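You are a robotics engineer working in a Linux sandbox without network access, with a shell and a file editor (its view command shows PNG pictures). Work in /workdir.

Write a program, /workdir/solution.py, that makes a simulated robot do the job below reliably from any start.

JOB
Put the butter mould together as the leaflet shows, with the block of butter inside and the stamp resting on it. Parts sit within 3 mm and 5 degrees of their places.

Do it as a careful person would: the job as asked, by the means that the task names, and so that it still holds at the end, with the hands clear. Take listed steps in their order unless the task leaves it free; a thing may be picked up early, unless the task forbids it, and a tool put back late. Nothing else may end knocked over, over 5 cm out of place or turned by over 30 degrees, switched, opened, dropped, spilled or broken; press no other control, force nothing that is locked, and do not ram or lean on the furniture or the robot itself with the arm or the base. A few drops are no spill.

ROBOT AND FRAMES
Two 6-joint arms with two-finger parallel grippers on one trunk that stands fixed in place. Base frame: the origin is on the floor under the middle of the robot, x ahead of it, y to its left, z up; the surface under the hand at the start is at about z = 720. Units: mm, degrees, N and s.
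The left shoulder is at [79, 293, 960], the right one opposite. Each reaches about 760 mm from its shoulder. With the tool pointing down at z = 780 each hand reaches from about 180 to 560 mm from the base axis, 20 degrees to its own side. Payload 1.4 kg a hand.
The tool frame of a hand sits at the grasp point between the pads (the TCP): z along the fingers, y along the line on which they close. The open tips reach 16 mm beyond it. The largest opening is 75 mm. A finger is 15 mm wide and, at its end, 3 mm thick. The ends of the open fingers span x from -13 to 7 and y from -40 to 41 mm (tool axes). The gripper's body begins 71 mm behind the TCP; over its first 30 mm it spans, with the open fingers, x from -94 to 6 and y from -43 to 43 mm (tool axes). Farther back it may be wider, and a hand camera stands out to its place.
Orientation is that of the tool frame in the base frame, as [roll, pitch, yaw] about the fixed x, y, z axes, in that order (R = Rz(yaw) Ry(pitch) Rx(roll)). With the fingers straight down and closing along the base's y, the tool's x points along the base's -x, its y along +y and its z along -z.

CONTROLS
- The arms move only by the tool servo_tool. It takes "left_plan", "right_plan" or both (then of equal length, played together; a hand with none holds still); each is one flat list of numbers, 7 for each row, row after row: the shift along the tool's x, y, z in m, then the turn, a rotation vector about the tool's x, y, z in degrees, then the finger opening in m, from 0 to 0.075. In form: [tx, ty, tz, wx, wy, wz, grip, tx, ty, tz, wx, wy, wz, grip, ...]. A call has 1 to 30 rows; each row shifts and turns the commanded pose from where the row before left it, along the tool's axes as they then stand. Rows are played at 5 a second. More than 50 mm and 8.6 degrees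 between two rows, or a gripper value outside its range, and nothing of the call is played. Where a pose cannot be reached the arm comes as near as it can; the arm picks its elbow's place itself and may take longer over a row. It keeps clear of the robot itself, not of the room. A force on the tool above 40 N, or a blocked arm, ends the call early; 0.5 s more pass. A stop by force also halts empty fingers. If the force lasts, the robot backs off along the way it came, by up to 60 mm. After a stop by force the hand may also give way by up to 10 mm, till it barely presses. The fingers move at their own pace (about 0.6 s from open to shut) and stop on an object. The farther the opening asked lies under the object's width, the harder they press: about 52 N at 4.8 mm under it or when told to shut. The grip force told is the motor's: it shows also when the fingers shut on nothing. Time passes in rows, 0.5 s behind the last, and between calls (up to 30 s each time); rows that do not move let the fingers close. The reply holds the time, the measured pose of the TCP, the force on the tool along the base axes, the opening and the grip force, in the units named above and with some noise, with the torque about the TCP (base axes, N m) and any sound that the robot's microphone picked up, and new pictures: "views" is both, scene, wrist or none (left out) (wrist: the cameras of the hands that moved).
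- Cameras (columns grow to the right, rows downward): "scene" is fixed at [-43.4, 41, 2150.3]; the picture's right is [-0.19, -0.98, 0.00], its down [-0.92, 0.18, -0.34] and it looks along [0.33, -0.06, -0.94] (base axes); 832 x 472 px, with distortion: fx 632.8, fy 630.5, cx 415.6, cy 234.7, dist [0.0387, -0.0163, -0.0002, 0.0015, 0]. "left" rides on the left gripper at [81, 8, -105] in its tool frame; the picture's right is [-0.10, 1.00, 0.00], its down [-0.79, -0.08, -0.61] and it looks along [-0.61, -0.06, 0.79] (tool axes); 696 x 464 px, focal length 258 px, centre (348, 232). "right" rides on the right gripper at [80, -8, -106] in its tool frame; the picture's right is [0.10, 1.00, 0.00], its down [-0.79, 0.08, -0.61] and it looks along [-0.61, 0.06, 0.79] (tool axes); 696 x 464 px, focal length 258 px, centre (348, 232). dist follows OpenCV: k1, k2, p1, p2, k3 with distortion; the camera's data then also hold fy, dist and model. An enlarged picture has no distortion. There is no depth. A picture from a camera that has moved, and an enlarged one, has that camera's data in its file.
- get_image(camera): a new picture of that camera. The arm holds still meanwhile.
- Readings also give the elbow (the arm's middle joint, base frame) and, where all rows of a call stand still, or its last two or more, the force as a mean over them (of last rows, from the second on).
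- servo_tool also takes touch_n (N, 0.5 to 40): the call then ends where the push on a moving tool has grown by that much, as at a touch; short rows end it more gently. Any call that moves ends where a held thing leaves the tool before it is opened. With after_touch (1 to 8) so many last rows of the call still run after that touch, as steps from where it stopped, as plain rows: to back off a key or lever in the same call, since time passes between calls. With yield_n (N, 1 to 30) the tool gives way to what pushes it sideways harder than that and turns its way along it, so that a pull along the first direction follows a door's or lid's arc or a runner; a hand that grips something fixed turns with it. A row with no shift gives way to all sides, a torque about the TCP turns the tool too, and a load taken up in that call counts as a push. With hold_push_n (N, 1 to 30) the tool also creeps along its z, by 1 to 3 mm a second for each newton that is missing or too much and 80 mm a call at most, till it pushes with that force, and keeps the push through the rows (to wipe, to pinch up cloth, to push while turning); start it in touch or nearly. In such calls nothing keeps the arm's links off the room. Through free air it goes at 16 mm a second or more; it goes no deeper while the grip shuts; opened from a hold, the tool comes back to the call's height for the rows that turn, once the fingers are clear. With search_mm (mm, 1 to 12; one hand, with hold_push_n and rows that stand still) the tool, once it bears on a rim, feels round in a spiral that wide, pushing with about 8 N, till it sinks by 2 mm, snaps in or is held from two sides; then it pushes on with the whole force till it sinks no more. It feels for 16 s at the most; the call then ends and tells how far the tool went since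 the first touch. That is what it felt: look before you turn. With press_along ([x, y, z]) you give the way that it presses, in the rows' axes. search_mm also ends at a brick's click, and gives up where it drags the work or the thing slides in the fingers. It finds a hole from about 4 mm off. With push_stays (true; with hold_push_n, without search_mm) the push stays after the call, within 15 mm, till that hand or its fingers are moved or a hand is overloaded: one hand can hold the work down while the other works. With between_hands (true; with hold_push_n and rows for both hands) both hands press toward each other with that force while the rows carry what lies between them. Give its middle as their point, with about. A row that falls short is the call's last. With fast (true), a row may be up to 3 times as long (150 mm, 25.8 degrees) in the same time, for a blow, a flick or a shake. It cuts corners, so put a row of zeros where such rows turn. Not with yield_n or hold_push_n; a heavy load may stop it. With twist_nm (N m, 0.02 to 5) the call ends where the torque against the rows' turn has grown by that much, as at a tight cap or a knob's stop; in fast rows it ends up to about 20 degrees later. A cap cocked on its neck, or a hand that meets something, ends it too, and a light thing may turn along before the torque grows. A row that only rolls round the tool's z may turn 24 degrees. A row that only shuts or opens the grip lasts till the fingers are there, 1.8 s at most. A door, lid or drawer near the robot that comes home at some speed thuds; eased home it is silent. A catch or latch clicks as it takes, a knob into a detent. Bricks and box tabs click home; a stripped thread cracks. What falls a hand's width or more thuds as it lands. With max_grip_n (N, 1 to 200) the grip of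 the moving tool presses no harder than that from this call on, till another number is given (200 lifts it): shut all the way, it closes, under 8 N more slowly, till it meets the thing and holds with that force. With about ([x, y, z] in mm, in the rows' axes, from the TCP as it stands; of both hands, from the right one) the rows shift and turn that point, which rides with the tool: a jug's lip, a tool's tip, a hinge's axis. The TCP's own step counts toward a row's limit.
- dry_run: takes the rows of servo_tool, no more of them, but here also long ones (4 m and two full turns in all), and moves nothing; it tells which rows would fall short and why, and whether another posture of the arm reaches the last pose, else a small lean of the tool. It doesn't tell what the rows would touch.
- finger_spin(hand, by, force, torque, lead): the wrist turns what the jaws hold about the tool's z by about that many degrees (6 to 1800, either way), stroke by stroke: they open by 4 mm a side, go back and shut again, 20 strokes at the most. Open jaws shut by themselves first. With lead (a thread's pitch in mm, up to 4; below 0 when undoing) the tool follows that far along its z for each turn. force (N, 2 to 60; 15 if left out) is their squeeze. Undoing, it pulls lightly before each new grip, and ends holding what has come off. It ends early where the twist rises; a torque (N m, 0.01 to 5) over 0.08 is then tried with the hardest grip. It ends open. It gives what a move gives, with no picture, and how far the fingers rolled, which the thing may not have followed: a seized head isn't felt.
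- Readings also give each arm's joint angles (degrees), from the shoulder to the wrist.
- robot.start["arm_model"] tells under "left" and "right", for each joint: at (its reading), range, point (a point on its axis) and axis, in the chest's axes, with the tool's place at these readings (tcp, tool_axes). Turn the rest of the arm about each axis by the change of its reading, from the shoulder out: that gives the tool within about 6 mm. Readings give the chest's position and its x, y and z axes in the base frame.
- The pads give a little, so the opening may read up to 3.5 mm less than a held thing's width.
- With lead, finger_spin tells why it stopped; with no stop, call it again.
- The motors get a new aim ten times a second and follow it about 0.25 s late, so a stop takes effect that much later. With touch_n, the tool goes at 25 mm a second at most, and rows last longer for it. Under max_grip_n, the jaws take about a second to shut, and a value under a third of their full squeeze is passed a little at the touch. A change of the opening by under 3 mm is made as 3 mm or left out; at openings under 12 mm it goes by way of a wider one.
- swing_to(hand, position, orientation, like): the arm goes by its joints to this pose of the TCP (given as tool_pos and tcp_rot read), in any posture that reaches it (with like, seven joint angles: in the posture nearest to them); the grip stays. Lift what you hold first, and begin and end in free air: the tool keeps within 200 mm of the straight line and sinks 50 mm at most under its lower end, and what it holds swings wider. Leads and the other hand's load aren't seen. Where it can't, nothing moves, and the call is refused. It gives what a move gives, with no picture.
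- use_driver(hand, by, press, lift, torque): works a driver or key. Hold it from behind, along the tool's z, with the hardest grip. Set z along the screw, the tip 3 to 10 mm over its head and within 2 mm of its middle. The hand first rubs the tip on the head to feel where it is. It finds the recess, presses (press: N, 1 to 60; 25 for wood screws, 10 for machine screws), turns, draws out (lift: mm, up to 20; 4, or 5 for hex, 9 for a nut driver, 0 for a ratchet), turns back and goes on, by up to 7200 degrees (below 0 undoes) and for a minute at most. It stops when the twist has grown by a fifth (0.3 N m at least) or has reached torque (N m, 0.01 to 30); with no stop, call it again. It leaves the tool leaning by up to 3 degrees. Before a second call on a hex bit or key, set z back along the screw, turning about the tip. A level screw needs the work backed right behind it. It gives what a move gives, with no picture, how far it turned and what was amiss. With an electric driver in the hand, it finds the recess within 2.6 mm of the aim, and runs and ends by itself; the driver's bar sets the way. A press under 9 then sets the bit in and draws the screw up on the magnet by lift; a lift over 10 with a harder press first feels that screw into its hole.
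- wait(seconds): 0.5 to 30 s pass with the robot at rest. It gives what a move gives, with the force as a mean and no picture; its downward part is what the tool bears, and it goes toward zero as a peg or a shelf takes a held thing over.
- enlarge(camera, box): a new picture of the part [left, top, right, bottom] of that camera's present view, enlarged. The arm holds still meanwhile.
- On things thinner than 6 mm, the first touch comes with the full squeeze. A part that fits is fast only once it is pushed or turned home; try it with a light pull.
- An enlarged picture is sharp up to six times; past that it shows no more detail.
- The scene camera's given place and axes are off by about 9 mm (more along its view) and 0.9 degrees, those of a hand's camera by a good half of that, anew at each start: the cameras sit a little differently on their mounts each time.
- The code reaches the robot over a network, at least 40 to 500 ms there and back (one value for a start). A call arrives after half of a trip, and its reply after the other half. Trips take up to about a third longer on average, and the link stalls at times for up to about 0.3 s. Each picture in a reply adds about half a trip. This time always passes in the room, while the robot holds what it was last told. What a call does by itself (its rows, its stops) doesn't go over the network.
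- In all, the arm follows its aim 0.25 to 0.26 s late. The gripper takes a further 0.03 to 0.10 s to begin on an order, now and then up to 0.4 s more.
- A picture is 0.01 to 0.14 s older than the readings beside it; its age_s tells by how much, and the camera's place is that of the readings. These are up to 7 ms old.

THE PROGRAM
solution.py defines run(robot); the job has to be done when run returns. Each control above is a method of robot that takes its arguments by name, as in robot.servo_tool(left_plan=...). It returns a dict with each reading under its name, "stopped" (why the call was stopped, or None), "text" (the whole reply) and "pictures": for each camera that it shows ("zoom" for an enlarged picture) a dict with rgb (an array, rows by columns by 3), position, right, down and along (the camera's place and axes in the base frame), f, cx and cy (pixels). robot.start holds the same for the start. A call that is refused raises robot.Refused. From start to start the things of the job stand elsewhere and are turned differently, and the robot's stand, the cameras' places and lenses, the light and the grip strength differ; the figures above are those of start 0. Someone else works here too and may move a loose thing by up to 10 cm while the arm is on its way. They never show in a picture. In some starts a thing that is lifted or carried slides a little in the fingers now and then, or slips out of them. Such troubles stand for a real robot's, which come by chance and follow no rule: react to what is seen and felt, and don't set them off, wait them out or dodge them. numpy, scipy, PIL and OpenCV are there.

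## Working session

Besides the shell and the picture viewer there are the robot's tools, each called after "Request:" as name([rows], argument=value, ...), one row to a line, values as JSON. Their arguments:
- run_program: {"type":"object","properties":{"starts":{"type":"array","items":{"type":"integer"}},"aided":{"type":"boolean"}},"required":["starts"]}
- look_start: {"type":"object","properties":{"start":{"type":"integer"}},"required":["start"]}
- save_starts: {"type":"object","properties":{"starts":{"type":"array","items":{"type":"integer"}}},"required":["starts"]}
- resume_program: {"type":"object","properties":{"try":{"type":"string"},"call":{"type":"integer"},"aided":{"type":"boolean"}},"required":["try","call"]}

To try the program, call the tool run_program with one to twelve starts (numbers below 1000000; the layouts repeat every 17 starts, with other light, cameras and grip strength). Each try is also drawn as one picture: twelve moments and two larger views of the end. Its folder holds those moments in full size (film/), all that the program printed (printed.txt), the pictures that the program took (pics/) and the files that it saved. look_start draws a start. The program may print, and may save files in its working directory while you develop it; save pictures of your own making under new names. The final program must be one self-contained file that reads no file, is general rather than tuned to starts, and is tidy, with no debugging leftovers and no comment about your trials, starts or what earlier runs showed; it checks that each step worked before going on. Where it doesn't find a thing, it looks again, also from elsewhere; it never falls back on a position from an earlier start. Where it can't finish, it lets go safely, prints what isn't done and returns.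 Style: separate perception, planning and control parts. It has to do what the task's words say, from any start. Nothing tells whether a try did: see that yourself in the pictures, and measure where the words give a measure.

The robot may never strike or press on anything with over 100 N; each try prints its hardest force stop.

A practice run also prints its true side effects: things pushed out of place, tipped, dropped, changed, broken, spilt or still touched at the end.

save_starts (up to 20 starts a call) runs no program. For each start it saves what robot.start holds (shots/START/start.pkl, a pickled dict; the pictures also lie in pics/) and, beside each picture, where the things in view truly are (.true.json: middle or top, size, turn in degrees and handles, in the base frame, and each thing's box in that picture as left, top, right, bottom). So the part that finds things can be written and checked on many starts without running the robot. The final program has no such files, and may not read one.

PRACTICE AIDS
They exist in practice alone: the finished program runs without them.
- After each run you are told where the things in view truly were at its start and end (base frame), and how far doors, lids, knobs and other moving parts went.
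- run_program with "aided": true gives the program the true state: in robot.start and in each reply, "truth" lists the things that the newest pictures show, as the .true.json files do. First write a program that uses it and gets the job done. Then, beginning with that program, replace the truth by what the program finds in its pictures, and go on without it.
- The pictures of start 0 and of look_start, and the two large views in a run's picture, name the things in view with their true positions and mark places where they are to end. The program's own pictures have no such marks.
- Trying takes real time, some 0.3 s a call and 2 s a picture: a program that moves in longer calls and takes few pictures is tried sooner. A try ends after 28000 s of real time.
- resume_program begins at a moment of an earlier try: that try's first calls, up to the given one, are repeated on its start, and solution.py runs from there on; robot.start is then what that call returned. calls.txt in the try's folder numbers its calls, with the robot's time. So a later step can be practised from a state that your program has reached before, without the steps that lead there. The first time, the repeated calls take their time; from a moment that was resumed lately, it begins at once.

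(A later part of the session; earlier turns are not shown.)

```bash
cd /workdir && cat src/62_plan.py
```

```text
# The ways in which one hand can hold a thing: the tool's pose on it before and after the fingers shut.
Holds = collections.namedtuple("Holds", "taken held width cost")
# A thing's move by one hand to a seat (in the base's frame) or else to a place; unless held, it is shoved. The place is
# on the table, or in the air if the other hand's carry is the sequel.
Carry = collections.namedtuple("Carry", "cost thing side taken held width seat place sequel", defaults=[None] * 8)
NO_WAY = Carry(np.inf)
# A held part's pose, one of its points, and the force with which that is to push; pose and force in the base's frame.
Step = collections.namedtuple("Step", "place point force")


def cost_of(carry):
    return carry.cost


def cheapest(carries):
    return min(carries, key=cost_of, default=NO_WAY)


def dearer(carry, extra):
    return carry._replace(cost=carry.cost + extra)


def penalty(margin, least, ample):
    """Nothing for an ample margin, 4 for the least that will do, and no way below it."""
    return np.where(margin < least, np.inf, 4 * (np.maximum(ample - margin, 0) / (ample - least)) ** 2)


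def reach_cost(linkage, tools, rise):
    """How near its limits an arm is at some poses, and `rise` mm above them."""
    return penalty(np.minimum(*(linkage.margin(linkage.inverse(shift(z=z) @ tools)) for z in (0, rise))), 4, 24)


def is_steep(tools):
    return tools[..., 2, 2] < -0.45


def slide_path(start, end):
    return np.array([between(start, end, fraction) for fraction in np.linspace(0, 1, 7)[1:]])


def hover(tool, share=1.0):
    """The pose from which a hand comes down to a grasp, or one that is a share of the way there."""
    return shift(z=30 * share) @ tool @ shift(z=-45 * share)


def set_downs(kind):
    """The poses in which a part can be let go on the table."""
    return [*kind.rests] + [grounded(kind.shape, turn("x", angle)) for angle in (kind.sway, -kind.sway) if angle]


def release_opening(width):
    return np.minimum(width + 9, FULL_OPENING)


@functools.cache
def seat_costs(kind, index):
    """How cramped the hand is in the mould with each grasp: an array for each pose of one seat."""
    fit = kind.fit
    earlier = [(seat[0], step.shape.solid) for step in STEPS[:STEPS.index(kind)] for seat in step.fit.seats]
    others = [(seat[0], kind.shape.solid) for seat in fit.seats if seat is not fit.seats[index]]
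    mould = [(np.eye(4), BASE.shape.solid)] + earlier + others
    return [penalty(clearance(hand_balls(shift(z=fit.drop) @ seat @ kind.grasps.tools[:, 0],
                                         release_opening(kind.grasps.width)), mould), 0.5, 5) for seat in fit.seats[index]]


def entry_steps(fit, seat, signs):
    """The steps by which a part goes into a seat with the given corner first."""
    outward, steps = np.r_[signs, 1], []
    corner = outward * np.r_[fit.corner, 0]
    for place, (pitch, roll, yaw), push in fit.entry:
        lean = turn("z", yaw) @ turn("y", signs[0] * pitch) @ turn("x", -signs[1] * roll)
        steps.append(Step(seat @ shift(*corner + outward * place) @ lean @ shift(*-corner),
                          corner * (pitch > 0), seat[:3, :3] @ (outward * push)))
    return steps


def lowering_steps(fit, seat, height, last, stuck):
    """The steps that take a part from a height over its seat towards the last height; one that is stuck is rocked."""
    goal = max(height - (4 if stuck else fit.stride), last)
    press = fit.press * (1.5 if stuck else 1 if goal == last else 0.3)
    rows = [(min(height + 10, fit.rim - 4), turn("z", angle), 0) for angle in (3.5, -3.5) if stuck]
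    rows += [(goal, turn(axis, angle), press) for axis in "xy" for angle in (2, -2) if stuck] + [(goal, np.eye(4), press)]
    return [Step(shift(z=z) @ seat @ rock, np.zeros(3), (0, 0, -force)) for z, rock, force in rows]


class Planner:
    """Chooses what to carry next, how to hold it and where to put it. It moves nothing."""

    LIFT = 26.0                 # how far a thing is lifted straight up
    DETOUR = 9.0                # the cost of an extra carry
    RAKE = 30.0                 # how far the fingers are open to shove a part
    HANDY = shift(400)          # the middle of where the hands work best
    MEETING = (400, 0, 910)     # about where they pass a part from one to the other
    HOPELESS = 30.0             # the cost put on a part that has no way into the mould yet

    def __init__(self, world):
        self.world, self.failed, self.homes = world, [], {}

    def _obstacles(self, without):
        return [TABLE_SOLID, TRUNK_SOLID] + self.world.solids(without)

    # Holding

    def discourage(self, carry):
        """Makes grasps like one that has failed less likely to be chosen again."""
        self.failed.append(carry)

    @staticmethod
    def _room_cost(tools, openings, solids):
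        """How cramped an open hand is at some poses, and over them."""
        costs = penalty(clearance(hand_balls(tools, openings), solids, 6.0), 1, 6)
        free = np.isfinite(costs)
        costs[free] += penalty(clearance(hand_balls(hover(tools[free]), openings[free]), solids, 24.0), 10, 24)
        return costs

    def _takes(self, thing, mover=None, place=None, without=()):
        """The holds of each hand on a thing: where it lies, or with `mover` (itself or its rack) put at a place."""
        grasps, moving = thing.kind.grasps, [mover] + self.world.borne_by(mover) if mover else []
        change = place @ inverse(mover.pose) if mover else np.eye(4)
        solids = self._obstacles(moving + list(without)) + [(change @ one.pose, one.shape.solid) for one in moving]
        choices = grasps.tools[:, :1] if mover is thing else grasps.tools
        tools = change @ thing.pose @ choices
        reach = {side: reach_cost(hand.linkage, tools, self.LIFT) for side, hand in self.world.hands.items()}
        costs = np.add.outer(grasps.cost, ROLL_COSTS[:tools.shape[1]])
        usable = np.nonzero(np.isfinite(np.minimum(*reach.values())))
        costs[usable] += self._room_cost(tools[usable], np.minimum(grasps.width[usable[0]] + thing.kind.play, FULL_OPENING), solids)
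        takes = {}
        for side in reach:
            total = costs + reach[side]
            for carry in self.failed:
                if carry.thing is thing and carry.side == side:
                    total += 2 * np.exp(-3 * ((choices - carry.taken)[..., :3, :3] ** 2).sum(axis=(2, 3)))
            takes[side] = Holds(choices[np.arange(len(total)), total.argmin(axis=1)], choices[:, 0], grasps.width, total.min(axis=1))
        return takes

    def lift(self, part):
        """How far a part has to rise to be clear of whatever it lies in."""
        rises = self.LIFT + np.arange(0, 70, 5)
        balls = placed_balls(shift(z=rises) @ part.pose, part.shape.balls)
        above = clearance(balls, self._obstacles([part]), 6.0)
        return rises[above.argmax()]

    @staticmethod
    def _present_hold(thing):
        hand, tool = thing.parent, inverse(thing.link.value)[None]
        return {hand.name: Holds(tool, tool, np.array([hand.width]), np.zeros(1))}

    def _deliver(self, thing, takes, place, rise, cramped, obstacles, room):
        """The best of some holds for bringing a thing down to a pose from `rise` mm above it."""
        carries = []
        for side, holds in takes.items():
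            usable = np.flatnonzero(np.isfinite(holds.cost + cramped) & is_steep(place @ holds.held))
            costs = (holds.cost + cramped)[usable]
            costs = costs + reach_cost(self.world.hands[side].linkage, place @ holds.held[usable], rise)
            order = np.argsort(costs)[:min(12, np.isfinite(costs).sum())]
            balls = hand_balls(place @ holds.held[usable[order]], release_opening(holds.width[usable[order]]))
            costs = costs[order] + penalty(clearance(balls, obstacles, room[1]), *room)
            carries += [Carry(cost, thing, side, holds.taken[i], holds.held[i], holds.width[i])
                        for cost, i in zip(costs, usable[order])]
        return cheapest(carries)

    # Into the mould

    def _to_mould(self, part, takes, seats, base_place):
        fit = part.kind.fit
        obstacles = self._obstacles([part] + self.world.family(self.world.base))
        return cheapest(self._deliver(part, takes, base_place @ shift(z=fit.drop) @ seat, fit.rim + 6 - fit.drop,
                                      cramped, obstacles, (6.0, 22.0))._replace(seat=seat)
                        for index in seats for seat, cramped in zip(fit.seats[index], seat_costs(part.kind, index)))

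    def _straight_in(self, parts):
        """The best first carry of some like parts into the mould, with a thought for the one that then remains."""
        seats, base, options = self.world.open_seats(parts[0].kind), self.world.base.pose, []
        for first in parts:
            takes = self._takes(first)
            later = [(part, self._takes(part, without=[first])) for part in parts if part is not first]
            for seat in seats:
                carry = self._to_mould(first, takes, [seat], base)
                rest = sum(min(self._to_mould(*pair, set(seats) - {seat}, base).cost, self.HOPELESS) for pair in later)
                options.append((carry.cost + 0.9 * rest, carry))
        return min(options, key=lambda option: option[0])[1]

    def entries(self, part, seat):
        """The ways into a seat for a part as it is held: pairs of a cost and the steps; the best first."""
        hand, fit, grip, ways = part.parent, part.kind.fit, inverse(part.link.value), []
        for signs in itertools.product((1, -1), repeat=2):
            steps = entry_steps(fit, seat, signs)
            tools = self.world.base.pose @ np.array([step.place for step in steps] + [shift(z=fit.drop) @ seat]) @ grip
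            room = clearance(hand_balls(tools, hand.width), self._obstacles([part])).min()
            margin = hand.linkage.margin(hand.linkage.inverse(tools)).min()
            lever = np.linalg.norm((steps[0].point - grip[:3, 3])[:2])
            ways.append((penalty(margin, -3, 20) + penalty(room, -3, 4) + lever / 60, steps))
        return sorted((way for way in ways if np.isfinite(way[0])), key=lambda way: way[0])

    def release_height(self, part, seat):
        """How far above its seat a held part has to be let go, for the fingers to have room to open."""
        heights = part.kind.fit.drop * np.linspace(0.8, 1.4, 25)
        tools = self.world.base.pose @ shift(z=heights) @ seat @ inverse(part.link.value)
        return heights[clearance(hand_balls(tools, release_opening(part.parent.width)), self._obstacles([part]), 2.5).argmax()]

    # From hand to hand

    def _meeting_cost(self, carry):
        """How cramped two arms are, among things and with each other, as a part passes from one to the other."""
        part, sequel, obstacles = carry.thing, carry.sequel, self._obstacles([carry.thing])
        giver, taker = (self.world.hands[one.side].linkage for one in (carry, sequel))
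        giving, taking, opening = carry.place @ carry.held, carry.place @ sequel.taken, sequel.width + part.kind.play
        apart = clearance(arm_balls(taker, taker.inverse(np.array([taking, hover(taking)])), opening),
                          arm_solids(giver, giver.inverse(giving), FULL_OPENING))
        offered = np.vstack([hand_balls(giving, FULL_OPENING), placed_balls(carry.place, part.shape.balls)])
        return (penalty(apart.min(), 30, 55) + penalty(clearance(offered, obstacles), 25, 50)
                + self._room_cost(taking[None], opening[None], obstacles + [(carry.place, part.shape.solid)])[0])

    def _hand_overs(self, part, side, holds, count=40000):
        """Carries by one hand to poses in the air, from where the other takes a part on into the mould."""
        world, seats, grasps = self.world, self.world.open_seats(part.kind), part.kind.grasps
        seconds = Holds(grasps.tools[:, 0], grasps.tools[:, 0], grasps.width, grasps.cost)
        sequels = [self._to_mould(part, {other(side): seconds._replace(cost=only_one)}, seats, world.base.pose)
                   for only_one in np.where(np.eye(len(grasps.cost)), grasps.cost, np.inf)]
        places = pose(Rotation.random(count, world.rng).as_matrix(), world.rng.normal(self.MEETING, (50, 80, 30), (count, 3)))
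        costs, picks = np.zeros(count), []
        for name, each in ((side, holds), (other(side), seconds._replace(cost=np.array(list(map(cost_of, sequels)))))):
            picks.append(world.rng.choice(np.argsort(each.cost)[:np.clip(np.isfinite(each.cost).sum(), 1, 60)], count))
            costs += each.cost[picks[-1]] + reach_cost(world.hands[name].linkage, places @ each.held[picks[-1]], self.LIFT)
        for best in np.argsort(costs)[:min(300, np.isfinite(costs).sum())]:
            first, second = picks[0][best], picks[1][best]
            carry = Carry(costs[best], part, side, holds.taken[first], holds.held[first], holds.width[first],
                          place=places[best], sequel=sequels[second])
            yield dearer(carry, self._meeting_cost(carry))

    def _hand_over(self, part, takes):
        """The best carry from hand to hand. Only a side board is long enough; on its end it would stand less safely."""
        if part.kind is not SIDE_BOARD:
            return NO_WAY
        return dearer(cheapest(carry for pair in takes.items() for carry in self._hand_overs(part, *pair)), -self.DETOUR / 2)

    # Onto the table

    def _on_table(self, thing, places):
        """Which of some places keep a thing on the known part of the table."""
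        edges = ConvexHull(self.world.ground[:, :2]).equations
        return (apply(places, 0.8 * thing.shape.corners)[..., :2] @ edges[:, :2].T + edges[:, 2]).max(axis=(1, 2)) < 0

    def _free_places(self, thing, places):
        """Those of some places where a thing, with what stands in it, has room on the table."""
        members = [(np.eye(4), thing.shape)] + [(one.link.value, one.shape) for one in self.world.borne_by(thing)]
        balls = np.vstack([placed_balls(place, shape.balls) for place, shape in members])
        solids, places = self.world.solids([thing] + self.world.borne_by(thing)), places[self._on_table(thing, places)]
        if thing.kind.fit:
            return places[clearance(placed_balls(places, balls), solids, 25.0) > 20][:500]
        least = min(8, clearance(placed_balls(thing.pose, balls), solids) - 2)
        places = places[clearance(placed_balls(places, balls), solids, 15.0) > least + 4][:400]
        paths = (slide_path(thing.pose, place) for place in places)
        return [path[-1] for path in paths if clearance(placed_balls(path, balls), solids, 10.0).min() > least]

    def _places_round(self, place, spread, count=1500):
        x, y, yaw = self.world.rng.normal(size=(3, count)) * np.c_[list(spread)]
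        return shift(place[0, 3] + x, place[1, 3] + y, TABLE) @ turn("z", heading(place) + yaw)

    def _resting_places(self, rests):
        places = self._places_round(self.HANDY, (110, 200, 180), 6000)
        return places @ np.array(rests)[self.world.rng.integers(-len(rests), len(rests), len(places)).clip(0)]

    def _to_table(self, thing, takes, place):
        obstacles = self._obstacles([thing] + self.world.borne_by(thing))
        carry = self._deliver(thing, takes, place, self.LIFT, 0.0, obstacles, (1.0, 8.0))
        effort = offset(place, thing.pose) @ ((1 / 300, 0) if thing.kind.fit else (1 / 50, 1 / 30))
        return dearer(carry._replace(place=place), effort)

    def _slide(self, thing, outlook, home=None):
        """The best slide of a thing along the table, given the cost of what would follow from each place."""
        places = self._places_round(thing.pose, (65, 65, 25)) if home is None else self._places_round(home, (12, 12, 5), 80)
        takes, best = self._takes(thing), NO_WAY
        for carry in sorted((self._to_table(thing, takes, place) for place in self._free_places(thing, places)), key=cost_of):
            if carry.cost < best.cost:
                best = cheapest([best, dearer(carry, outlook(carry.place))])
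        return best

    def _outlooks(self, part, places):
        """What a part's way into the mould would cost from each of some places, by way of the others if need be."""
        seats, takes = self.world.open_seats(part.kind), [self._takes(part, part, place) for place in places]
        costs = np.array([self._to_mould(part, each, seats, self.world.base.pose).cost for each in takes])
        taking = np.array([[holds.cost for holds in each.values()] for each in takes])
        leaving = np.where(is_steep(places[:, None, None] @ part.kind.grasps.tools[:, 0]), taking, np.inf)
        for _ in range(3):
            in_hand = self.DETOUR + (leaving + costs[:, None, None]).min(axis=0)
            costs = np.minimum(costs, (taking + in_hand).min(axis=(1, 2)))
        return np.minimum(costs, 3 * self.HOPELESS)

    def _regrasp(self, part, takes, rests):
        """A carry to a place on the table from which a part can be taken anew."""
        places = self._free_places(part, self._resting_places(rests))
        if not len(places) or not any(np.isfinite(holds.cost).any() for holds in takes.values()):
            return NO_WAY
        return cheapest(dearer(self._to_table(part, takes, place), outlook)
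                        for place, outlook in zip(places, self._outlooks(part, places)))

    def _shoves(self, part, count=30000):
        """Random pushes that meet a part: the tool's pose behind it, the moves along the way, and a first cost."""
        middle, bottom = apply(part.pose, part.shape.middle), part.corners[:, 2].min()
        way, twist, pitch, back, length, height = self.world.rng.uniform(
            (0, -180, -55, 5, 30, bottom + 3), (360, 180, 55, 100, 170, middle[2] + 3), (count, 6)).T
        tools = (shift(*middle[:2], height) @ turn("z", way) @ shift(-back) @ turn("z", twist) @ DOWN @ turn("y", pitch)
                 @ shift(z=-FINGER[0, 0]))
        moves = turn("z", way) @ shift(np.multiply.outer(np.linspace(0, 1, 8), length)) @ turn("z", -way)
        before, after = (clearance(hand_balls(move @ tools, self.RAKE), [part.solid], 15.0)
                         for move in (np.eye(4), turn("z", way) @ shift(18) @ turn("z", -way)))
        picks = np.flatnonzero((before > 4) & (after < -1) & self._on_table(part, moves[-1] @ part.pose))
        costs = (self._room_cost(tools[picks], np.full(len(picks), self.RAKE), self._obstacles([]))
                 + 4 * np.sin(np.radians(twist[picks])) ** 2 + length[picks] / 60)
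        return [(tools[i], moves[:, i], cost) for i, cost in zip(picks, costs) if np.isfinite(cost)]

    def _shove(self, part):
        """A push with the fingertips that brings a part which no hand can take to where it has room."""
        others, carries = self.world.solids([part]) + [TRUNK_SOLID], []
        for tool, moves, cost in self._shoves(part):
            tools, places = moves @ tool, moves @ part.pose
            gaps = clearance(placed_balls(places, part.shape.balls), others, 2.0)
            cost += (penalty(clearance(hand_balls(tools, self.RAKE), others, 8.0).min(), 1, 8)
                     + 2 * penalty(gaps.min() - gaps[0], -7, 0) + self._awkwardness(part, places[-1]))
            carries += [Carry(cost + reach_cost(hand.linkage, tools, self.LIFT).max(), part, side, inverse(part.pose) @ tool,
                              width=self.RAKE, place=places[-1]) for side, hand in self.world.hands.items()]
        return cheapest(carries)

    def _awkwardness(self, part, place):
        """How hemmed in and how far off a part would lie once it has sunk down from a place."""
        room = clearance(placed_balls(lying_pose(part.kind, place), part.shape.balls), self.world.solids([part]), 30.0)
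        return (30 - room) / 3 + np.linalg.norm(place[:2, 3] - self.HANDY[:2, 3]) / 30

    # What comes next

    def _base_slide(self):
        """A slide of the empty base to where the hands can work on it much better, if there is one."""
        base, parts = self.world.base, [part for kind in STEPS for part in self.world.all(kind)]
        takes = {part: {side: holds._replace(cost=np.minimum(holds.cost, self.DETOUR + 4 + part.kind.grasps.cost))
                        for side, holds in self._takes(part).items()} for part in parts}

        def outlook(place):
            return sum(min(self.HOPELESS, *(self._to_mould(part, takes[part], [seat], place).cost for part in self.world.all(kind)))
                       for kind in STEPS for seat in range(len(kind.fit.seats)))

        as_it_is = outlook(base.pose)
        slide = self._slide(base, outlook) if as_it_is > 2 * self.DETOUR else NO_WAY
        return slide if slide.cost + self.DETOUR < as_it_is else None

    def _after_sliding(self, part, place):
        """What a part's carry into the mould would cost with its rack at a place."""
        seats = self.world.open_seats(part.kind)
        return self._to_mould(part, self._takes(part, part.root, place), seats, self.world.base.pose).cost

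    def _towards_mould(self, parts):
        """A carry into the mould; where that is hard, a slide of the part's rack, a change of hold or a shove."""
        direct, detours = self._straight_in(parts), []
        if direct.cost < self.DETOUR + 2:
            return direct
        for part in parts:
            takes = self._takes(part)
            detours += [self._regrasp(part, takes, set_downs(part.kind)), self._hand_over(part, takes)]
            if part.root.kind in RACKS:
                detours.append(self._slide(part.root, functools.partial(self._after_sliding, part)))
        detour = cheapest(detours)
        if not np.isfinite(min(direct.cost, detour.cost)):
            detour = cheapest(map(self._shove, parts))
        if direct.cost <= detour.cost + self.DETOUR / 2:
            return direct
        for thing in self.world.known_near(detour.thing) if detour.held is None else [detour.thing]:
            if thing.kind in RACKS:
                self.homes.setdefault(thing, thing.pose)
        return detour

    def _homeward(self):
        """A slide that puts a rack back where it stood, if one is off its place."""
        for rack, home in self.homes.items():
            if (offset(rack.pose, home) > (30, 18)).any():
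                return self._slide(rack, lambda place: offset(place, home) @ (1 / 3, 1 / 2), home)
        return None

    def next_carry(self):
        """The next carry towards the finished job; None when nothing is left to do."""
        parts = self.world.loose_parts()
        if not parts:
            return self._homeward()
        slide = None if self.world.borne_by(self.world.base) else self._base_slide()
        return slide or self._towards_mould([part for part in parts if part.kind is parts[0].kind])

    def onward(self, part, may_seat):
        """Where to take a part that is still in a hand: to a seat if it may and can go there, else to the table."""
        seats = [seat for index in self.world.open_seats(part.kind) for seat in part.kind.fit.seats[index]]
        ways = [Carry(cost, part, part.parent.name, seat=seat) for seat in seats for cost, _ in self.entries(part, seat)]
        if ways and may_seat:
            return cheapest(ways)
        hold = self._present_hold(part)
        askew = self._regrasp(part, hold, [grounded(part.shape, DOWN @ part.link.value)])
        return cheapest([self._regrasp(part, hold, set_downs(part.kind)), dearer(askew, 4 * self.HOPELESS),
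                         self._hand_over(part, hold) if may_seat else NO_WAY])
```

```bash
cd /workdir && cat src/26_parts.py src/25_room.py src/24_hand.py
```

```text
# Each material's colours from full light to deep shade, where the table looks like TABLE_COLOUR, and their scatter.
Material = collections.namedtuple("Material", "shades scatter")
TABLE_COLOUR = (160, 134, 104)
TABLE_TOP = Material(((185, 157, 124), TABLE_COLOUR, (120, 97, 70)), 3.5)
PALE_WOOD = Material(((265, 220, 165), (225, 182, 132), (180, 138, 85), (110, 78, 36)), 6)
RACK_WOOD = Material(((205, 165, 116), (159, 124, 80), (106, 76, 34), (70, 45, 10)), 5)
ORANGE_WOOD = Material(((230, 170, 116), (160, 102, 42), (115, 68, 15), (80, 44, 5)), 7)
DARK_WOOD = Material(((135, 100, 86), (105, 66, 40), (81, 45, 12), (52, 27, 4)), 7)
RED = Material(((220, 100, 90), (150, 55, 42), (80, 16, 4)), 14)
YELLOW = Material(((278, 258, 180), (235, 215, 130), (200, 180, 80), (150, 124, 44)), 10)
WHITE = Material(((290, 285, 272), (225, 215, 200), (175, 167, 155)), 7)
BROWN_INK = Material(((200, 150, 90), (140, 80, 35), (100, 35, 20)), 14)
MATERIALS = (TABLE_TOP, PALE_WOOD, RACK_WOOD, ORANGE_WOOD, DARK_WOOD, RED, YELLOW, WHITE, BROWN_INK)

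Grasps = collections.namedtuple("Grasps", "tools width cost")
PITCHES = range(-60, 61, 10)
ROLL_SHARES = np.array([0, -0.5, 0.5, -1, 1])
ROLL_COSTS = 1.5 * ROLL_SHARES ** 2


def pinches(spots, roll=0.0, rest=np.eye(4)):
    """Tool poses in a part's frame, for spots (x, y, z, yaw, width, cost) where the pads meet it as it lies at `rest`.

    A pitch leans the hand within the pads' plane. Each grasp has a row of rolls, which lean it across; the part follows
    the pads as they shut, so it is always held as by the first of the row.
    """
    rows = np.array([spot + way for spot in spots for way in itertools.product((0, 180), PITCHES)], float)
    x, y, z, yaw, width, cost, flip, pitch = rows.T
    upright, lean = inverse(rest) @ shift(x, y, z) @ turn("z", yaw + flip) @ DOWN, turn("y", pitch) @ shift(*-PAD)
    return Grasps(upright[:, None] @ turn("x", roll * ROLL_SHARES if roll else [0]) @ lean[:, None], width, cost + (pitch / 30) ** 2)


def slanted(grasps):
    """Makes each roll a grasp of its own, for a thing that stays flat on the table under a light grip."""
    return Grasps(grasps.tools.reshape(-1, 1, 4, 4), np.repeat(grasps.width, len(ROLL_SHARES)),
                  np.add.outer(grasps.cost, ROLL_COSTS).ravel())


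def joined(*sets):
    return Grasps(*map(np.concatenate, zip(*sets)))


@dataclasses.dataclass(eq=False)
class Fit:
    """How a part goes into the mould. Poses are in the base's frame."""

    seats: tuple                # its places; each lists the poses that are as good as one another
    slack: tuple                # how loosely it sits there (mm, degrees)
    rim: float                  # how far above its seat it first meets the mould
    corner: tuple               # the corner of its underside that goes in first
    entry: tuple                # rows of that corner's offset, the part's pitch, roll and yaw, and the corner's push (N);
                                # offsets and pushes count outward and upward
    press: float = 4.0          # the force that presses it home
    stride: float = 26.0        # how far it is lowered between two looks
    drop: float = 0.0           # about how far above the seat the fingers have to let go of it
    roomy: bool = False         # whether the seat is too wide to centre it


@dataclasses.dataclass(eq=False)
class Kind:
    """A sort of thing. Its frame lies in the middle of its underside, with x along its length."""

    name: str
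    shape: Shape
    material: Material
    grasps: Grasps = None
    fit: Fit = None
    rests: tuple = (np.eye(4),)     # the ways in which it can lie on the table
    sway: float = 0.0               # how far it may lean across as it is let go, and still sink upright
    play: float = 24.0              # how much wider than the part the fingers open to take it
    force: float = 200.0            # the most that they may squeeze it
    soft: bool = False              # whether it gives in the grip
    hold: tuple = (1, 0.3, 1, 0.4, 1, 0.4)      # how loosely it sits between the pads (mm, degrees)
    twins: tuple = ()               # the axes and angles of turns after which it looks almost the same
    reversible: bool = False        # whether it is the same upside down
    marks: tuple = ()               # another material, and the boxes where it shows


def frame_boxes(outer, inner, heights):
    """Four walls round a rectangular opening."""
    return ([box(outer[0], (sign * inner[1] / 2, sign * outer[1] / 2), heights) for sign in (1, -1)]
            + [box((sign * inner[0] / 2, sign * outer[0] / 2), outer[1], heights) for sign in (1, -1)])


def rack_shape(length, width, spacing, gap):
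    rails = [box(length, (centre + sign * gap, centre + sign * (gap + 7)), (0, 24))
             for centre in (spacing, -spacing) for sign in (1, -1)]
    return Shape([box(length, width, (0, RACK_FLOOR))] + rails)


def both_ways(seat):
    return seat, seat @ turn("z", 180)


def on_side(width, height):
    return tuple(shift(0, -sign * height / 2, width / 2) @ turn("x", -sign * 90) for sign in (1, -1))


def on_end(length, height):
    return tuple(shift(-sign * height / 2, 0, length / 2) @ turn("y", sign * 90) for sign in (1, -1))


RACK_FLOOR, SLOT_FLOOR, BASE_TOP = 8.0, 12.0, 22.0
STAMP_ON_SIDE = both_ways(shift(0, -20, 27.7) @ turn("x", -105))

BASE = Kind(
    "base",
    Shape([box(230, 140, (0, SLOT_FLOOR)), box(230, 54, (0, BASE_TOP))] + frame_boxes((230, 140), (161, 80), (0, BASE_TOP))),
    PALE_WOOD,
    pinches([(x, y, 25, 0, width, (x / 50) ** 2 + abs(y) / 30) for x in (-60, -30, 0, 30, 60)
             for y, width in ((0, 54), (55, 30), (-55, 30))]),
    play=9.0)
SIDE_BOARD = Kind(
    "side board",
    Shape([box(131.6, (-1, 6), (0, 70)), box(93, 12, (0, 70))]
          + [box((sign * 57.5, sign * end), 12, (0, height)) for sign in (1, -1) for end, height in ((65.8, 70), (80, 54))]),
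    ORANGE_WOOD,
    joined(pinches([(sign * x, 0, z, 0, 12, (x / 45) ** 2) for x, z in ((20, 55), (36, 55), (55, 55), (68, 44))
                    for sign in (1, -1)] + [(0, 0, 55, 0, 12, 0)], 6),
           *(pinches([(x, 0, z, 0, 70, abs(x) / 80 + (z - 11) / 4) for x in (-48, 0, 48) for z in (11, 16)], 10, rest)
             for rest in on_side(12, 70))),
    Fit(seats=tuple((turn("z", yaw) @ shift(0, 33.5, SLOT_FLOOR),) for yaw in (0, 180)),
        slack=(0.35, 0.35, 0.15, 1.0, 0.1, 0.15), rim=10.0, corner=(80, 6),
        entry=(((-6, -3.5, 6), (4, 11, 0), (0, 0, 0)),
               ((-6, 0, 5.5), (4, 11, 0), (0, 3, -1.2)),
               ((-5, 0, 2), (4, 3, 0), (0, 1.5, -3)),
               ((0, 0, 1), (4, 0, 0), (3.5, 0, -1.5)),
               ((0, 0, 0), (0, 0, 0), (0, 0, -5)))),
    rests=(np.eye(4), *on_side(12, 70), *on_end(160, 54)), twins=(("x", 180), ("y", 180), ("z", 180)))
END_BOARD = Kind(
    "end board",
    Shape([box(64, 10, (0, 60))], spacing=3.0),
    DARK_WOOD,
    joined(pinches([(x, 0, z, 0, 10, (x / 12) ** 2 + (z - 46) / 8) for x in (-8, -4, 0, 4, 8) for z in (46, 53)], 6),
           *(pinches([(0, 0, z, yaw, width, (z - 10) / 4) for yaw, width in ((90, 64), (0, 60)) for z in (10, 15.5)], 10, rest)
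             for rest in on_side(10, 60))),
    Fit(seats=tuple(both_ways(shift(x, 0, BASE_TOP) @ turn("z", 90)) for x in (52, -52)),
        slack=(0.5, 0.5, 0.15, 0.4, 0.2, 0.4), rim=60.0, corner=(32, 5),
        entry=(((-1.3, -3, 56), (8, 12, 0), (0, 0, 0)),
               ((0, 0, 56), (8, 12, 0), (0, 2.5, -1.2)),
               ((0.5, 0, 55), (8, 3, 0), (0, 1.2, -1.5)),
               ((1, 0, 53), (4, 0, 0), (0, 0, -1)),
               ((1, 0, 53), (1, 0, 3), (0, 0, -1)),
               ((1, 0, 53), (1, 0, -3), (0, 0, -1)),
               ((-1, 0, 50), (0, 0, 3), (0, 0, -1)),
               ((0, 0, 48), (0, 0, 0), (0, 0, -1)))),
    rests=(np.eye(4), *on_side(10, 60), *on_end(64, 60)), twins=(("y", 90),), reversible=True)
HOOP = Kind(
    "hoop",
    Shape(frame_boxes((158, 104), (134.5, 80.5), (0, 16))),
    RED,
    pinches([(x, y, z, 90, 11.75, (y / 12) ** 2 + (z - 14) / 4) for x in (73.1, -73.1) for y in (-8, 0, 8) for z in (14, 17)]
            + [(x, y, 14, 0, 11.75, abs(x) / 40) for x in (-40, 0, 40) for y in (46.1, -46.1)], 14),
    Fit(seats=(both_ways(shift(z=SLOT_FLOOR + 54)),), slack=(1.0, 0.7, 0.2, 0.2, 0.2, 0.4), rim=16.0, corner=(67.25, 40.25),
        entry=(((3, 3.5, 11), (2, 5, 0), (0, 0, 0)),
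               ((-1, -0.5, 10), (2, 5, 0), (-2, -2.5, -0.7)),
               ((-1, -0.5, 8), (1, 3, 1.2), (-1, -2, -2)),
               ((-1, -0.5, 8), (1, 3, -1.2), (-1, -2, -2)),
               ((0, 0, 2), (0, 0, 0), (0, 0, -3)))),
    play=18.0, reversible=True)
BUTTER = Kind(
    "butter",
    Shape([box(88, 50, (0, 46))], radius=3.0, spacing=3.0),
    YELLOW,
    joined(pinches([(0, 0, 45, 0, 50, 0)]),
           *(pinches([(0, 0, 35, 0, 46, 1)], rest=rest) for rest in on_side(50, 46)),
           *(pinches([(0, 0, 70, 0, 50, 2), (0, 0, 70, 90, 46, 2)], rest=rest) for rest in on_end(88, 46))),
    Fit(seats=(both_ways(shift(z=BASE_TOP)),), slack=(1.8, 1.5, 0.5, 0.5, 0.5, 1.5), rim=60.0, corner=(0, 0),
        entry=(((0, 0, 58), (0, 0, 0), (0, 0, 0)),
               ((0, 0, 51), (0, 0, 0), (0, 0, 0))), press=0.0, stride=12.0, drop=28.0, roomy=True),
    rests=(np.eye(4), *on_side(50, 46), *on_end(88, 46)), play=25.0, soft=True,
    hold=(1.2, 0.3, 1.2, 0.5, 3, 0.5), twins=(("x", 90),), reversible=True)
STAMP = Kind(
    "stamp",
    Shape([box(91, 52, (0, 10))], bulk=[box(24, 24, (10, 58)), box(16, 30, (10, 58)), box(30, 16, (10, 58))], spacing=3.0),
    PALE_WOOD,
    joined(pinches([(0, 0, 48, yaw, 30, 0) for yaw in range(0, 180, 15)]),
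           *(pinches([(*apply(rest, (0, 0, 46)), 90, 30, 1)], rest=rest) for rest in STAMP_ON_SIDE)),
    Fit(seats=(both_ways(shift(z=BASE_TOP + 46)),), slack=(1.0, 1.0, 0.8, 0.6, 0.6, 1.0), rim=14.0, corner=(45.5, 26),
        entry=(((-2, -2, 10), (3, 5, 0), (0, 0, 0)),
               ((1, 1, 9), (3, 5, 0), (1.5, 1.5, -0.5)),
               ((0.5, 0.5, 6), (0, 0, 0), (0.5, 0.5, -0.5)),
               ((0, 0, 1), (0, 0, 0), (0, 0, -0.5))), press=1.5, roomy=True),
    rests=(np.eye(4), *STAMP_ON_SIDE), sway=25.0, play=28.0, hold=(1, 0.3, 1, 0.4, 1, 1),
    marks=(DARK_WOOD, [box(20, 20, (26, 56))]))
LONG_RACK = Kind("long rack", rack_shape(130, 124, 40, 7), RACK_WOOD,
                 slanted(pinches([(x, y, 23.5, 0, 28, (x / 50) ** 2) for x in (-45, -22, 0, 22, 45) for y in (40, -40)], 9)),
                 play=20.0, force=15.0)
SHORT_RACK = Kind("short rack", rack_shape(80, 104, 30, 6), RACK_WOOD,
                  slanted(pinches([(x, y, 23.5, 0, 26, (x / 30) ** 2) for x in (-22, 0, 22) for y in (30, -30)], 9)),
                  play=20.0, force=15.0)
SLAB = Kind("slab", Shape([box(140, 100, (0, 10))]), WHITE)
LEAFLET = Kind("leaflet", Shape([box(420, (0, 2), (0, 305))], bulk=[box(400, (4, 110), (80, 140))], spacing=8.0), WHITE,
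               rests=(turn("x", -30),),
               marks=(BROWN_INK, [box((x - 24, x + 24), (0, 1), (z - 12, z + 12))
                                  for x, z in ((-151, 192), (-51, 202), (50, 78), (152, 66))]))

RACKS = {LONG_RACK: (SIDE_BOARD, 40), SHORT_RACK: (END_BOARD, 30)}
STEPS = (SIDE_BOARD, END_BOARD, HOOP, BUTTER, STAMP)
TABLE_SOLID = (np.eye(4), np.array([box(4000, 4000, (0, TABLE))]))
TRUNK_SOLID = (np.eye(4), np.array([box((-250, 160), 870, (0, 855)), box((-250, 80), 330, (0, 1500)),
                                    box((-20, 120), (240, 360), (0, 1010)), box((-20, 120), (-360, -240), (0, 1010))]))


def placed_balls(frames, balls):
    centres = apply(frames, balls[..., :3])
    return np.concatenate([centres, np.broadcast_to(balls[..., 3:], centres.shape[:-1] + (1,))], axis=-1)


def hand_balls(tools, openings):
    apart = np.multiply.outer(np.multiply.outer(openings, HAND_BALL_SIDES / 2), (0, 1, 0, 0))
    return placed_balls(tools, HAND_BALLS + apart)


def arm_balls(linkage, joints, opening):
    *links, _, tools = linkage.frames(joints)
    return np.concatenate([hand_balls(tools, opening)] + [placed_balls(*pair) for pair in zip(links, LINK_BALLS)], axis=-2)


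def clearance(balls, solids, enough=60.0):
    """For each set of balls, the gap to the nearest solid. A solid is a pose and its boxes."""
    flat = balls.reshape(-1, 4)
    gaps = np.full(len(flat), enough)
    for frame, boxes in solids:
        local = apply(inverse(frame), flat[:, :3])
        beyond = np.maximum(boxes[:, 0].min(axis=0) - local, local - boxes[:, 1].max(axis=0)).max(axis=1)
        near = np.flatnonzero(beyond - flat[:, 3] < gaps)
        gaps[near] = np.minimum(gaps[near], box_distance(boxes, local[near]) - flat[near, 3])
    return gaps.reshape(balls.shape[:-1]).min(axis=-1, initial=enough)
TABLE = 720.0
FULL_OPENING = 75.0
DOWN = pose(np.diag([-1.0, 1.0, -1.0]))
PAD = np.array([-3.0, 0.0, 6.0])

# A finger in the tool's frame, from its tip back: z, the x of its back edge, and its thickness.
FINGER = np.array([(16, -4.8, 2.5), (11, -9.4, 3.5), (6, -14.0, 4.4), (0, -18.9, 5.5), (-8, -23.9, 6.8),
                   (-14, -27.7, 8.7), (-20, -31.6, 11.3), (-30, -41, 15.5), (-40, -56, 19.7), (-50, -72, 26),
                   (-60, -95, 32)])
FINGER_FRONT = 6.0
HAND_BODY = [box((-95, 7), 96, (-90, -60)), box((-74, -14), 60, (-200, -90))]
HAND_CAMERA = [box((-14, 78), 24, (-122, -106)), box((74, 102), 42, (-128, -100))]
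ARM_LINKS = [box(84, 76, (-40, 300)), box(84, 76, (-40, 288)), box((-100, 36), 68, (-30, 106))]


def finger_boxes(opening):
    return [box((back, FINGER_FRONT + 1), (sign * opening / 2, sign * (opening / 2 + thickness + 0.5)), (low, high + 0.5))
            for sign in (1, -1) for (high, _, _), (low, back, thickness) in zip(FINGER, FINGER[1:])]


def arm_solids(linkage, joints, opening, with_camera=True):
    *links, _, tool = linkage.frames(joints)
    gripper = finger_boxes(opening) + HAND_BODY + (HAND_CAMERA if with_camera else [])
    return [(frame, link[None]) for frame, link in zip(links, ARM_LINKS)] + [(tool, np.array(gripper))]


FINGER_BALLS = np.array([(x, sign * thickness / 2, min(z, 16 - thickness / 2), thickness / 2)
                         for sign in (1, -1) for z, back, thickness in FINGER
                         for x in np.linspace(back + thickness / 2, FINGER_FRONT - thickness / 2, 4)])
HAND_BALLS = np.vstack([FINGER_BALLS, fill_with_balls(HAND_BODY + HAND_CAMERA) + (0, 0, 0, 3)])
HAND_BALL_SIDES = np.r_[np.sign(FINGER_BALLS[:, 1]), np.zeros(len(HAND_BALLS) - len(FINGER_BALLS))]
LINK_BALLS = [fill_with_balls([link]) + (0, 0, 0, 6) for link in ARM_LINKS]


class FingerOutline:
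    """The outline of the two fingers as their own camera sees it; it serves as a Shape."""

    radius = 0.0

    def __init__(self, opening):
        back = [(x, 0, z) for z, x, _ in FINGER[:7]]
        front = [(FINGER_FRONT, 0, FINGER[0, 0])] + [(FINGER_FRONT, thickness, z) for z, _, thickness in FINGER[:9]]
        pieces = np.array([pair for line in (back, front) for pair in zip(line, line[1:])]) + (0, opening / 2, 0)
        pieces = np.vstack([pieces, pieces * (1, -1, 1)])
        self.edge = np.repeat(np.arange(len(pieces)), 3)
        self.along = (pieces[:, 1] - pieces[:, 0])[self.edge]
        self.points = pieces[self.edge, 0] + self.along * np.tile((0.2, 0.5, 0.8), len(pieces))[:, None]
        self.face_a = self.face_b = np.zeros_like(self.points)

    def edges_from(self, eye):
        return np.arange(len(self.points)), self.points, np.ones(len(self.points), bool)
```

```bash
cd /workdir && cat dev/harness.py dev/drops.py dev/brief.sh dev/resume.sh dev/t_state.py; nproc; free -g
```

```text
import pickle,time,os,traceback
np.set_printoptions(precision=1,suppress=True,linewidth=200)
LOG=open('log.txt','w',buffering=1); COUNT=[0]; CALLS=[0]; STATE={'t':0,'truth':{}}
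def log(*a): print('[%d %.0fs]'%(CALLS[0],STATE['t']),*a,file=LOG)
NAMES={'base':'butter mould base','side board':'grooved side board','end board':'dark end board','hoop':'mould hoop','butter':'block of cold butter','stamp':'butter stamp','slab':'butter slab','long rack':'long board rack','short rack':'short board rack'}
SHORT={'base':'B','side board':'S','end board':'E','hoop':'H','butter':'Bu','stamp':'St','slab':'Sl','long rack':'LR','short rack':'SR','leaflet':'Lf'}
class Spy:
    def __init__(s,r): s._r=r; s.start=r.start; s.Refused=r.Refused
    def __getattr__(s,n):
        f=getattr(s._r,n)
        def g(**k):
            if CALLS[0]>=globals().get('MAXCALLS',700): raise Enough()
            CALLS[0]+=1; out=f(**k); STATE['t']=out.get('time_s',STATE['t'])
            if out.get('truth'): new={t['name'] for t in out['truth']}; STATE['truth']=list(out['truth'])+[t for t in STATE['truth'] if t['name'] not in new]
            if out.get('stopped') or any('out of reach' in x for x in out): log('STOP',n,out.get('stopped'),[(x,out[x]) for x in out if 'reach' in x])
            snd=[(x,out[x]) for x in out if 'sound' in x or 'heard' in x or 'micro' in x]
            if snd: log('SOUND',snd)
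            return out
        return g
def truth_error(w,th):
    T=[t for t in STATE['truth'] if t['name']==NAMES.get(th.name)]; B=[t for t in STATE['truth'] if t['name']==NAMES['base']]
    if not T: return ''
    mid=lambda x:apply(x.pose,(x.shape.corners.min(0)+x.shape.corners.max(0))/2)
    c=mid(th); t=min(T,key=lambda t:np.linalg.norm(c-t['centre'])); e=c-t['centre']
    if B and th is not w.base and not w.base.lost and np.linalg.norm(c-mid(w.base))<170: return '<%.0f,%.0f,%.0f>'%tuple(e-(mid(w.base)-B[0]['centre']))
    return '(%.0f,%.0f,%.0f)'%tuple(e)
def overlay(world,view,bodies,text):
    im=np.clip(view.image,0,255).astype(np.uint8)[...,::-1].copy(); bodies=[b for b in bodies if not b.root.lost]
    if bodies:
        for u in EdgeSamples(world.belief,view,bodies,world.occluders(view.camera)).pixel: cv2.circle(im,tuple(np.int32(u*16)),12,(255,255,0),-1,cv2.LINE_AA,4)
    cv2.rectangle(im,(0,0),(8*len(text),18),(0,0,0),-1); cv2.putText(im,text,(4,14),0,0.45,(255,255,255),1)
    cv2.imwrite('ov_%03d.jpg'%COUNT[0],im,[cv2.IMWRITE_JPEG_QUALITY,80])
def wrap(cls,name,before=None,after=None):
    f=getattr(cls,name)
    def g(self,*a,**k):
        if before: before(self,*a,**k)
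        try: r=f(self,*a,**k)
        except Mishap as e:
            if not getattr(e,'logged',0): e.logged=1; log('MISHAP',e,'in',name)
            raise
        if after: after(self,r,*a,**k)
        return r
    setattr(cls,name,g)
import io,zlib,base64
def known_objects():
    table={}
    for n,v in list(globals().items()):
        if isinstance(v,type) and v.__module__==World.__module__ or n in('Carry','Holds'): table['c:'+n]=v
        if isinstance(v,Kind):
            table['k:'+v.name]=v; table['s:'+v.name]=v.shape
            if v.fit:
                for i,seat in enumerate(v.fit.seats):
                    for j,p in enumerate(seat): table['p:%s:%d:%d'%(v.name,i,j)]=p
    return table
def dumps(obj,keep=None):
    ids={id(v):k for k,v in known_objects().items()}
    class P(pickle.Pickler):
        def persistent_id(s,o):
            if isinstance(o,Spy): return 'robot'
            if isinstance(o,np.ndarray) and o.ndim==3 and o.size>200000:
                return ('img',cv2.imencode('.png',np.clip(o+.5,0,255).astype(np.uint8))[1].tobytes()) if any(o is k for k in (keep if isinstance(keep,list) else [keep])) else 'none'
            return ids.get(id(o))
    b=io.BytesIO(); P(b,4).dump(obj); return zlib.compress(b.getvalue(),1)
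def loads(data,robot=None):
    table=dict(known_objects(),robot=robot,none=None)
    class U(pickle.Unpickler):
        def persistent_load(s,k): return cv2.imdecode(np.frombuffer(k[1],np.uint8),1).astype(np.float32) if isinstance(k,tuple) else table[k]
    return U(io.BytesIO(zlib.decompress(data))).load()
DUMPS=[0]
def before_fit(self,view,bodies): STATE['before']=self.belief.save()
def after_fit(self,sup,view,bodies):
    if globals().get('DUMPALL') or DUMPS[0]<30 and any(v is not None and v<0.68 and (b.seat is None or v<0.5) for b,v in sup.items()):
        DUMPS[0]+=1; now=self.belief.save(); self.belief.restore(STATE['before'])
        open('fit_%03d.pkl'%(COUNT[0]+1),'wb').write(dumps((self,view,bodies,STATE['truth']),view.image)); self.belief.restore(now)
    COUNT[0]+=1; s=' '.join('%s=%s'%(SHORT[b.name],'-' if v is None else '%.2f'%v) for b,v in sup.items())
    overlay(self,view,bodies,f'{COUNT[0]} {view.camera} {s}')
    log('   look',COUNT[0],view.camera[0],s,' '.join(SHORT[b.name]+truth_error(self,b) for b in (bodies[:1]+bodies[1:][-1:]) if truth_error(self,b)))
wrap(World,'fit',before=before_fit,after=after_fit)
wrap(World,'find',after=lambda s,r,th,*a:log(' find',th.name,r,th.pose[:3,3] if r else '','%.0f tilt %.0f'%(heading(th.pose),tilt(th.pose)) if r else '',truth_error(s,th) if r else ''))
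def after_survey(self,pics):
    for p in pics: COUNT[0]+=1; overlay(self,p.view,self.known(),f'{COUNT[0]} survey {p.view.camera}')
    log(' survey',COUNT[0],'lost',[t.name for t in self.lost()])
wrap(World,'survey',after=after_survey)
wrap(World,'_check_grooves',before=lambda s,v,b:STATE.update(votes=b.groove_votes,ev=groove_evidence(v,b.pose,s.occluders(v.camera,[b]))),after=lambda s,r,v,b:b.seat is None and log('     grooves',v.camera[0],s.things.index(b),'%.1f %+.1f'%(STATE['votes'],STATE['ev'])))
wrap(World,'calibrate',after=lambda s,r,v:log('calibrate',v.camera,r))
def show(c):
    if c is None or c.thing is None: return str(c and 'NO WAY')
    return '%s %s cost %.1f %s %s'%(c.thing.name,c.side,c.cost,'' if c.taken is None else to_twist(c.taken@DOWN),'SEAT %s'%c.seat[:2,3] if c.seat is not None else '%s %s %s %s'%('SHOVE' if c.held is None else 'TABLE',c.place[:2,3],offset(c.place,c.thing.pose),'xyz'[np.abs(c.place[2,:3]).argmax()]))+(' THEN '+show(c.sequel) if c.sequel else '')
wrap(Planner,'next_carry',after=lambda s,r:log('=== PLAN',show(r)))
wrap(Planner,'onward',after=lambda s,r,*a,**k:log('=== ONWARD',show(r)))
wrap(Skills,'take',after=lambda s,r,c:log(' taken, width',s.held_width,'N',s.arms[c.side].squeeze,'in hand',to_twist(c.held@c.thing.link.value)))
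def rel(s,r,side,part,seat): log('  REL',to_twist(inverse(seat)@inverse(s.world.base.pose)@part.pose),'base',s.world.base.pose[:2,3],'%.1f'%heading(s.world.base.pose))
wrap(Skills,'_see_mould',after=rel)
for n in ('_land','_feel_along','let_go','_check_seated','rise','deliver','_centre'): wrap(Skills,n,before=lambda s,*a,n=n,**k:log(' >',n))
wrap(Skills,'_push_home',after=lambda s,r,*a:log(' > push_home',r))
wrap(Skills,'_check_seated',after=lambda s,r,p,*a:log(' SEATED',p.name))
wrap(Skills,'travel'); wrap(Job,'_advance',before=lambda s:open('state_%03d.pkl'%CALLS[0],'wb').write(dumps((s,CALLS[0],COUNT[0]))))
MOVES=[]
def before_follow(s,path,speed=30.0,free=True,**k): MOVES.append(dict(side=s.side,path=np.array(path),speed=speed,free=free,q0=s.joints.copy(),aim0=s.aim.copy(),droop=s.drag.state.T.ravel().copy(),dir0=s.direction.copy()))
def after_follow(s,r,*a,**k): MOVES[-1].update(call=CALLS[0],q=s.joints.copy(),aim=s.aim.copy(),dir=s.direction.copy(),done=r,force=s.reply[s.side+'_contact_force'],torque=s.reply[s.side+'_ft_torque'],width=s.width,by=[f.name for f in traceback.extract_stack() if f.name not in('g','_follow','after_follow')][-2:])
wrap(Arm,'follow',before=before_follow,after=after_follow)
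def before_find(self,thing,pictures,*a):
    STATE['trials']=[]
    if thing.handled and len(pictures)>1 and STATE.setdefault('finds',0)<14:
        STATE['finds']+=1; open('find_%03d.pkl'%CALLS[0],'wb').write(dumps((self,thing,[p.view for p in pictures],STATE['truth']),[p.view.image for p in pictures]))
wrap(World,'find',before=before_find,after=lambda s,r,th,*a:th.handled and log('     ratings',' '.join(STATE['trials'])))
wrap(World,'_try_place',after=lambda s,r,th,src,pl,fr,p:STATE['trials'].append('%s%s%.0f'%('T' if fr[3]==2 else '',src.view.camera[0],100*r)))
class Enough(BaseException): pass
_run=run
def run(robot):
    t=time.time()
    try:
        if 'RESUME' in globals():
            job,CALLS[0],COUNT[0]=loads(base64.b64decode(RESUME),Spy(robot)); job.mishaps.clear(); job.__dict__.setdefault('in_doubt',False); job.run()
        else: _run(Spy(robot))
    except Enough: print('ENOUGH')
    except Exception: log(traceback.format_exc()); print('CRASH',traceback.format_exc()[-600:])
    try:
        B=[t for t in STATE['truth'] if t['name']==NAMES['base']][0]; F=inverse(shift(*B['centre'][:2])@turn('z',B['yaw']))
        log('FINAL',*['%s%s%.0f'%(SHORT[k],apply(F,t['centre']),(t['yaw']-B['yaw']+90)%360-90) for k in ('side board','end board','hoop','butter','stamp') for t in STATE['truth'] if t['name']==NAMES[k]])
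    except Exception: pass
    pickle.dump(MOVES,open('moves.pkl','wb')); log('END real %.0f s cpu %.0f s'%(time.time()-t,time.process_time()))
# Practice only: opens the fingers during some carries, to exercise the recovery.
DROP={'rng':None,'done':set(),'arm':False}
def before_travel(s,side,goal):
    part=s.world.held()
    if DROP['rng'] is None: DROP['rng']=np.random.default_rng(int(abs(s.world.robot.start['pictures']['scene']['position'][0])*10)+globals().get('DROPSEED',0))
    if part is not None and part.kind.fit and part.parent.name==side and id(part) not in DROP['done']:
        DROP['done'].add(id(part))
        if DROP['rng'].random()<DROPS.get(part.name,0): DROP['arm']=True
wrap(Skills,'travel',before=before_travel)
_play=Arm._play
def play(s,aims,**k):
    if not DROP['arm'] or len(aims)<8: return _play(s,aims,**k)
    DROP['arm']=False; n=3+int((len(aims)-3)*DROP['rng'].random()**1.4); log('TEST DROP at row',n,'of',len(aims))
    if not _play(s,aims[:n]): return False
    s.opening=min(s.width+9,75); _play(s,(aims[n:n+2]+aims[-1:])[:2]); s.opening=0; _play(s,[s.aim]*8)
    return True
Arm._play=play
#!/bin/bash
# brief log: plans, mishaps, results
grep -E "===|MISHAP|SEATED|STOP|SOUND|taken|push_home False|survey|END|FINAL|TEST|Error" $1/log.txt | cut -c1-170
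#!/bin/bash
# dev/resume.sh runs/NNN/state_XXX.pkl [extra files]
f=$1; shift
echo "RESUME='$(base64 -w0 $f)'" > /tmp/resume_data.py
python3 /workdir/dev/build.py dev/harness.py /tmp/resume_data.py "$@"
"""python3 t_state.py state.pkl ... : plan from saved states"""
from offline import *
import _lib,os,tempfile
os.chdir(tempfile.mkdtemp()); exec(open('/workdir/dev/harness.py').read(),_lib.__dict__); from _lib import loads,show
class Refused(Exception): pass
sys.modules["__main__"].Refused=Refused
def load(f):
    job,_,_=loads(open(f,'rb').read()); return job
if __name__=='__main__':
  for f in sys.argv[1:]:
    job=load('/workdir/'+f); t=time.time(); w=job.world
    for p in w.loose_parts()[:2]: print(p.name,p.pose[:3,3],p.pose[2,:3].round(2))
    c=job.planner.next_carry(); print(f,show(c),'SHOVE' if c and c.held is None else '','%.0fs'%(time.time()-t))
2
               total        used        free      shared  buff/cache   available
Mem:               3           0           3           0           0           3
Swap:              0           0           0
```

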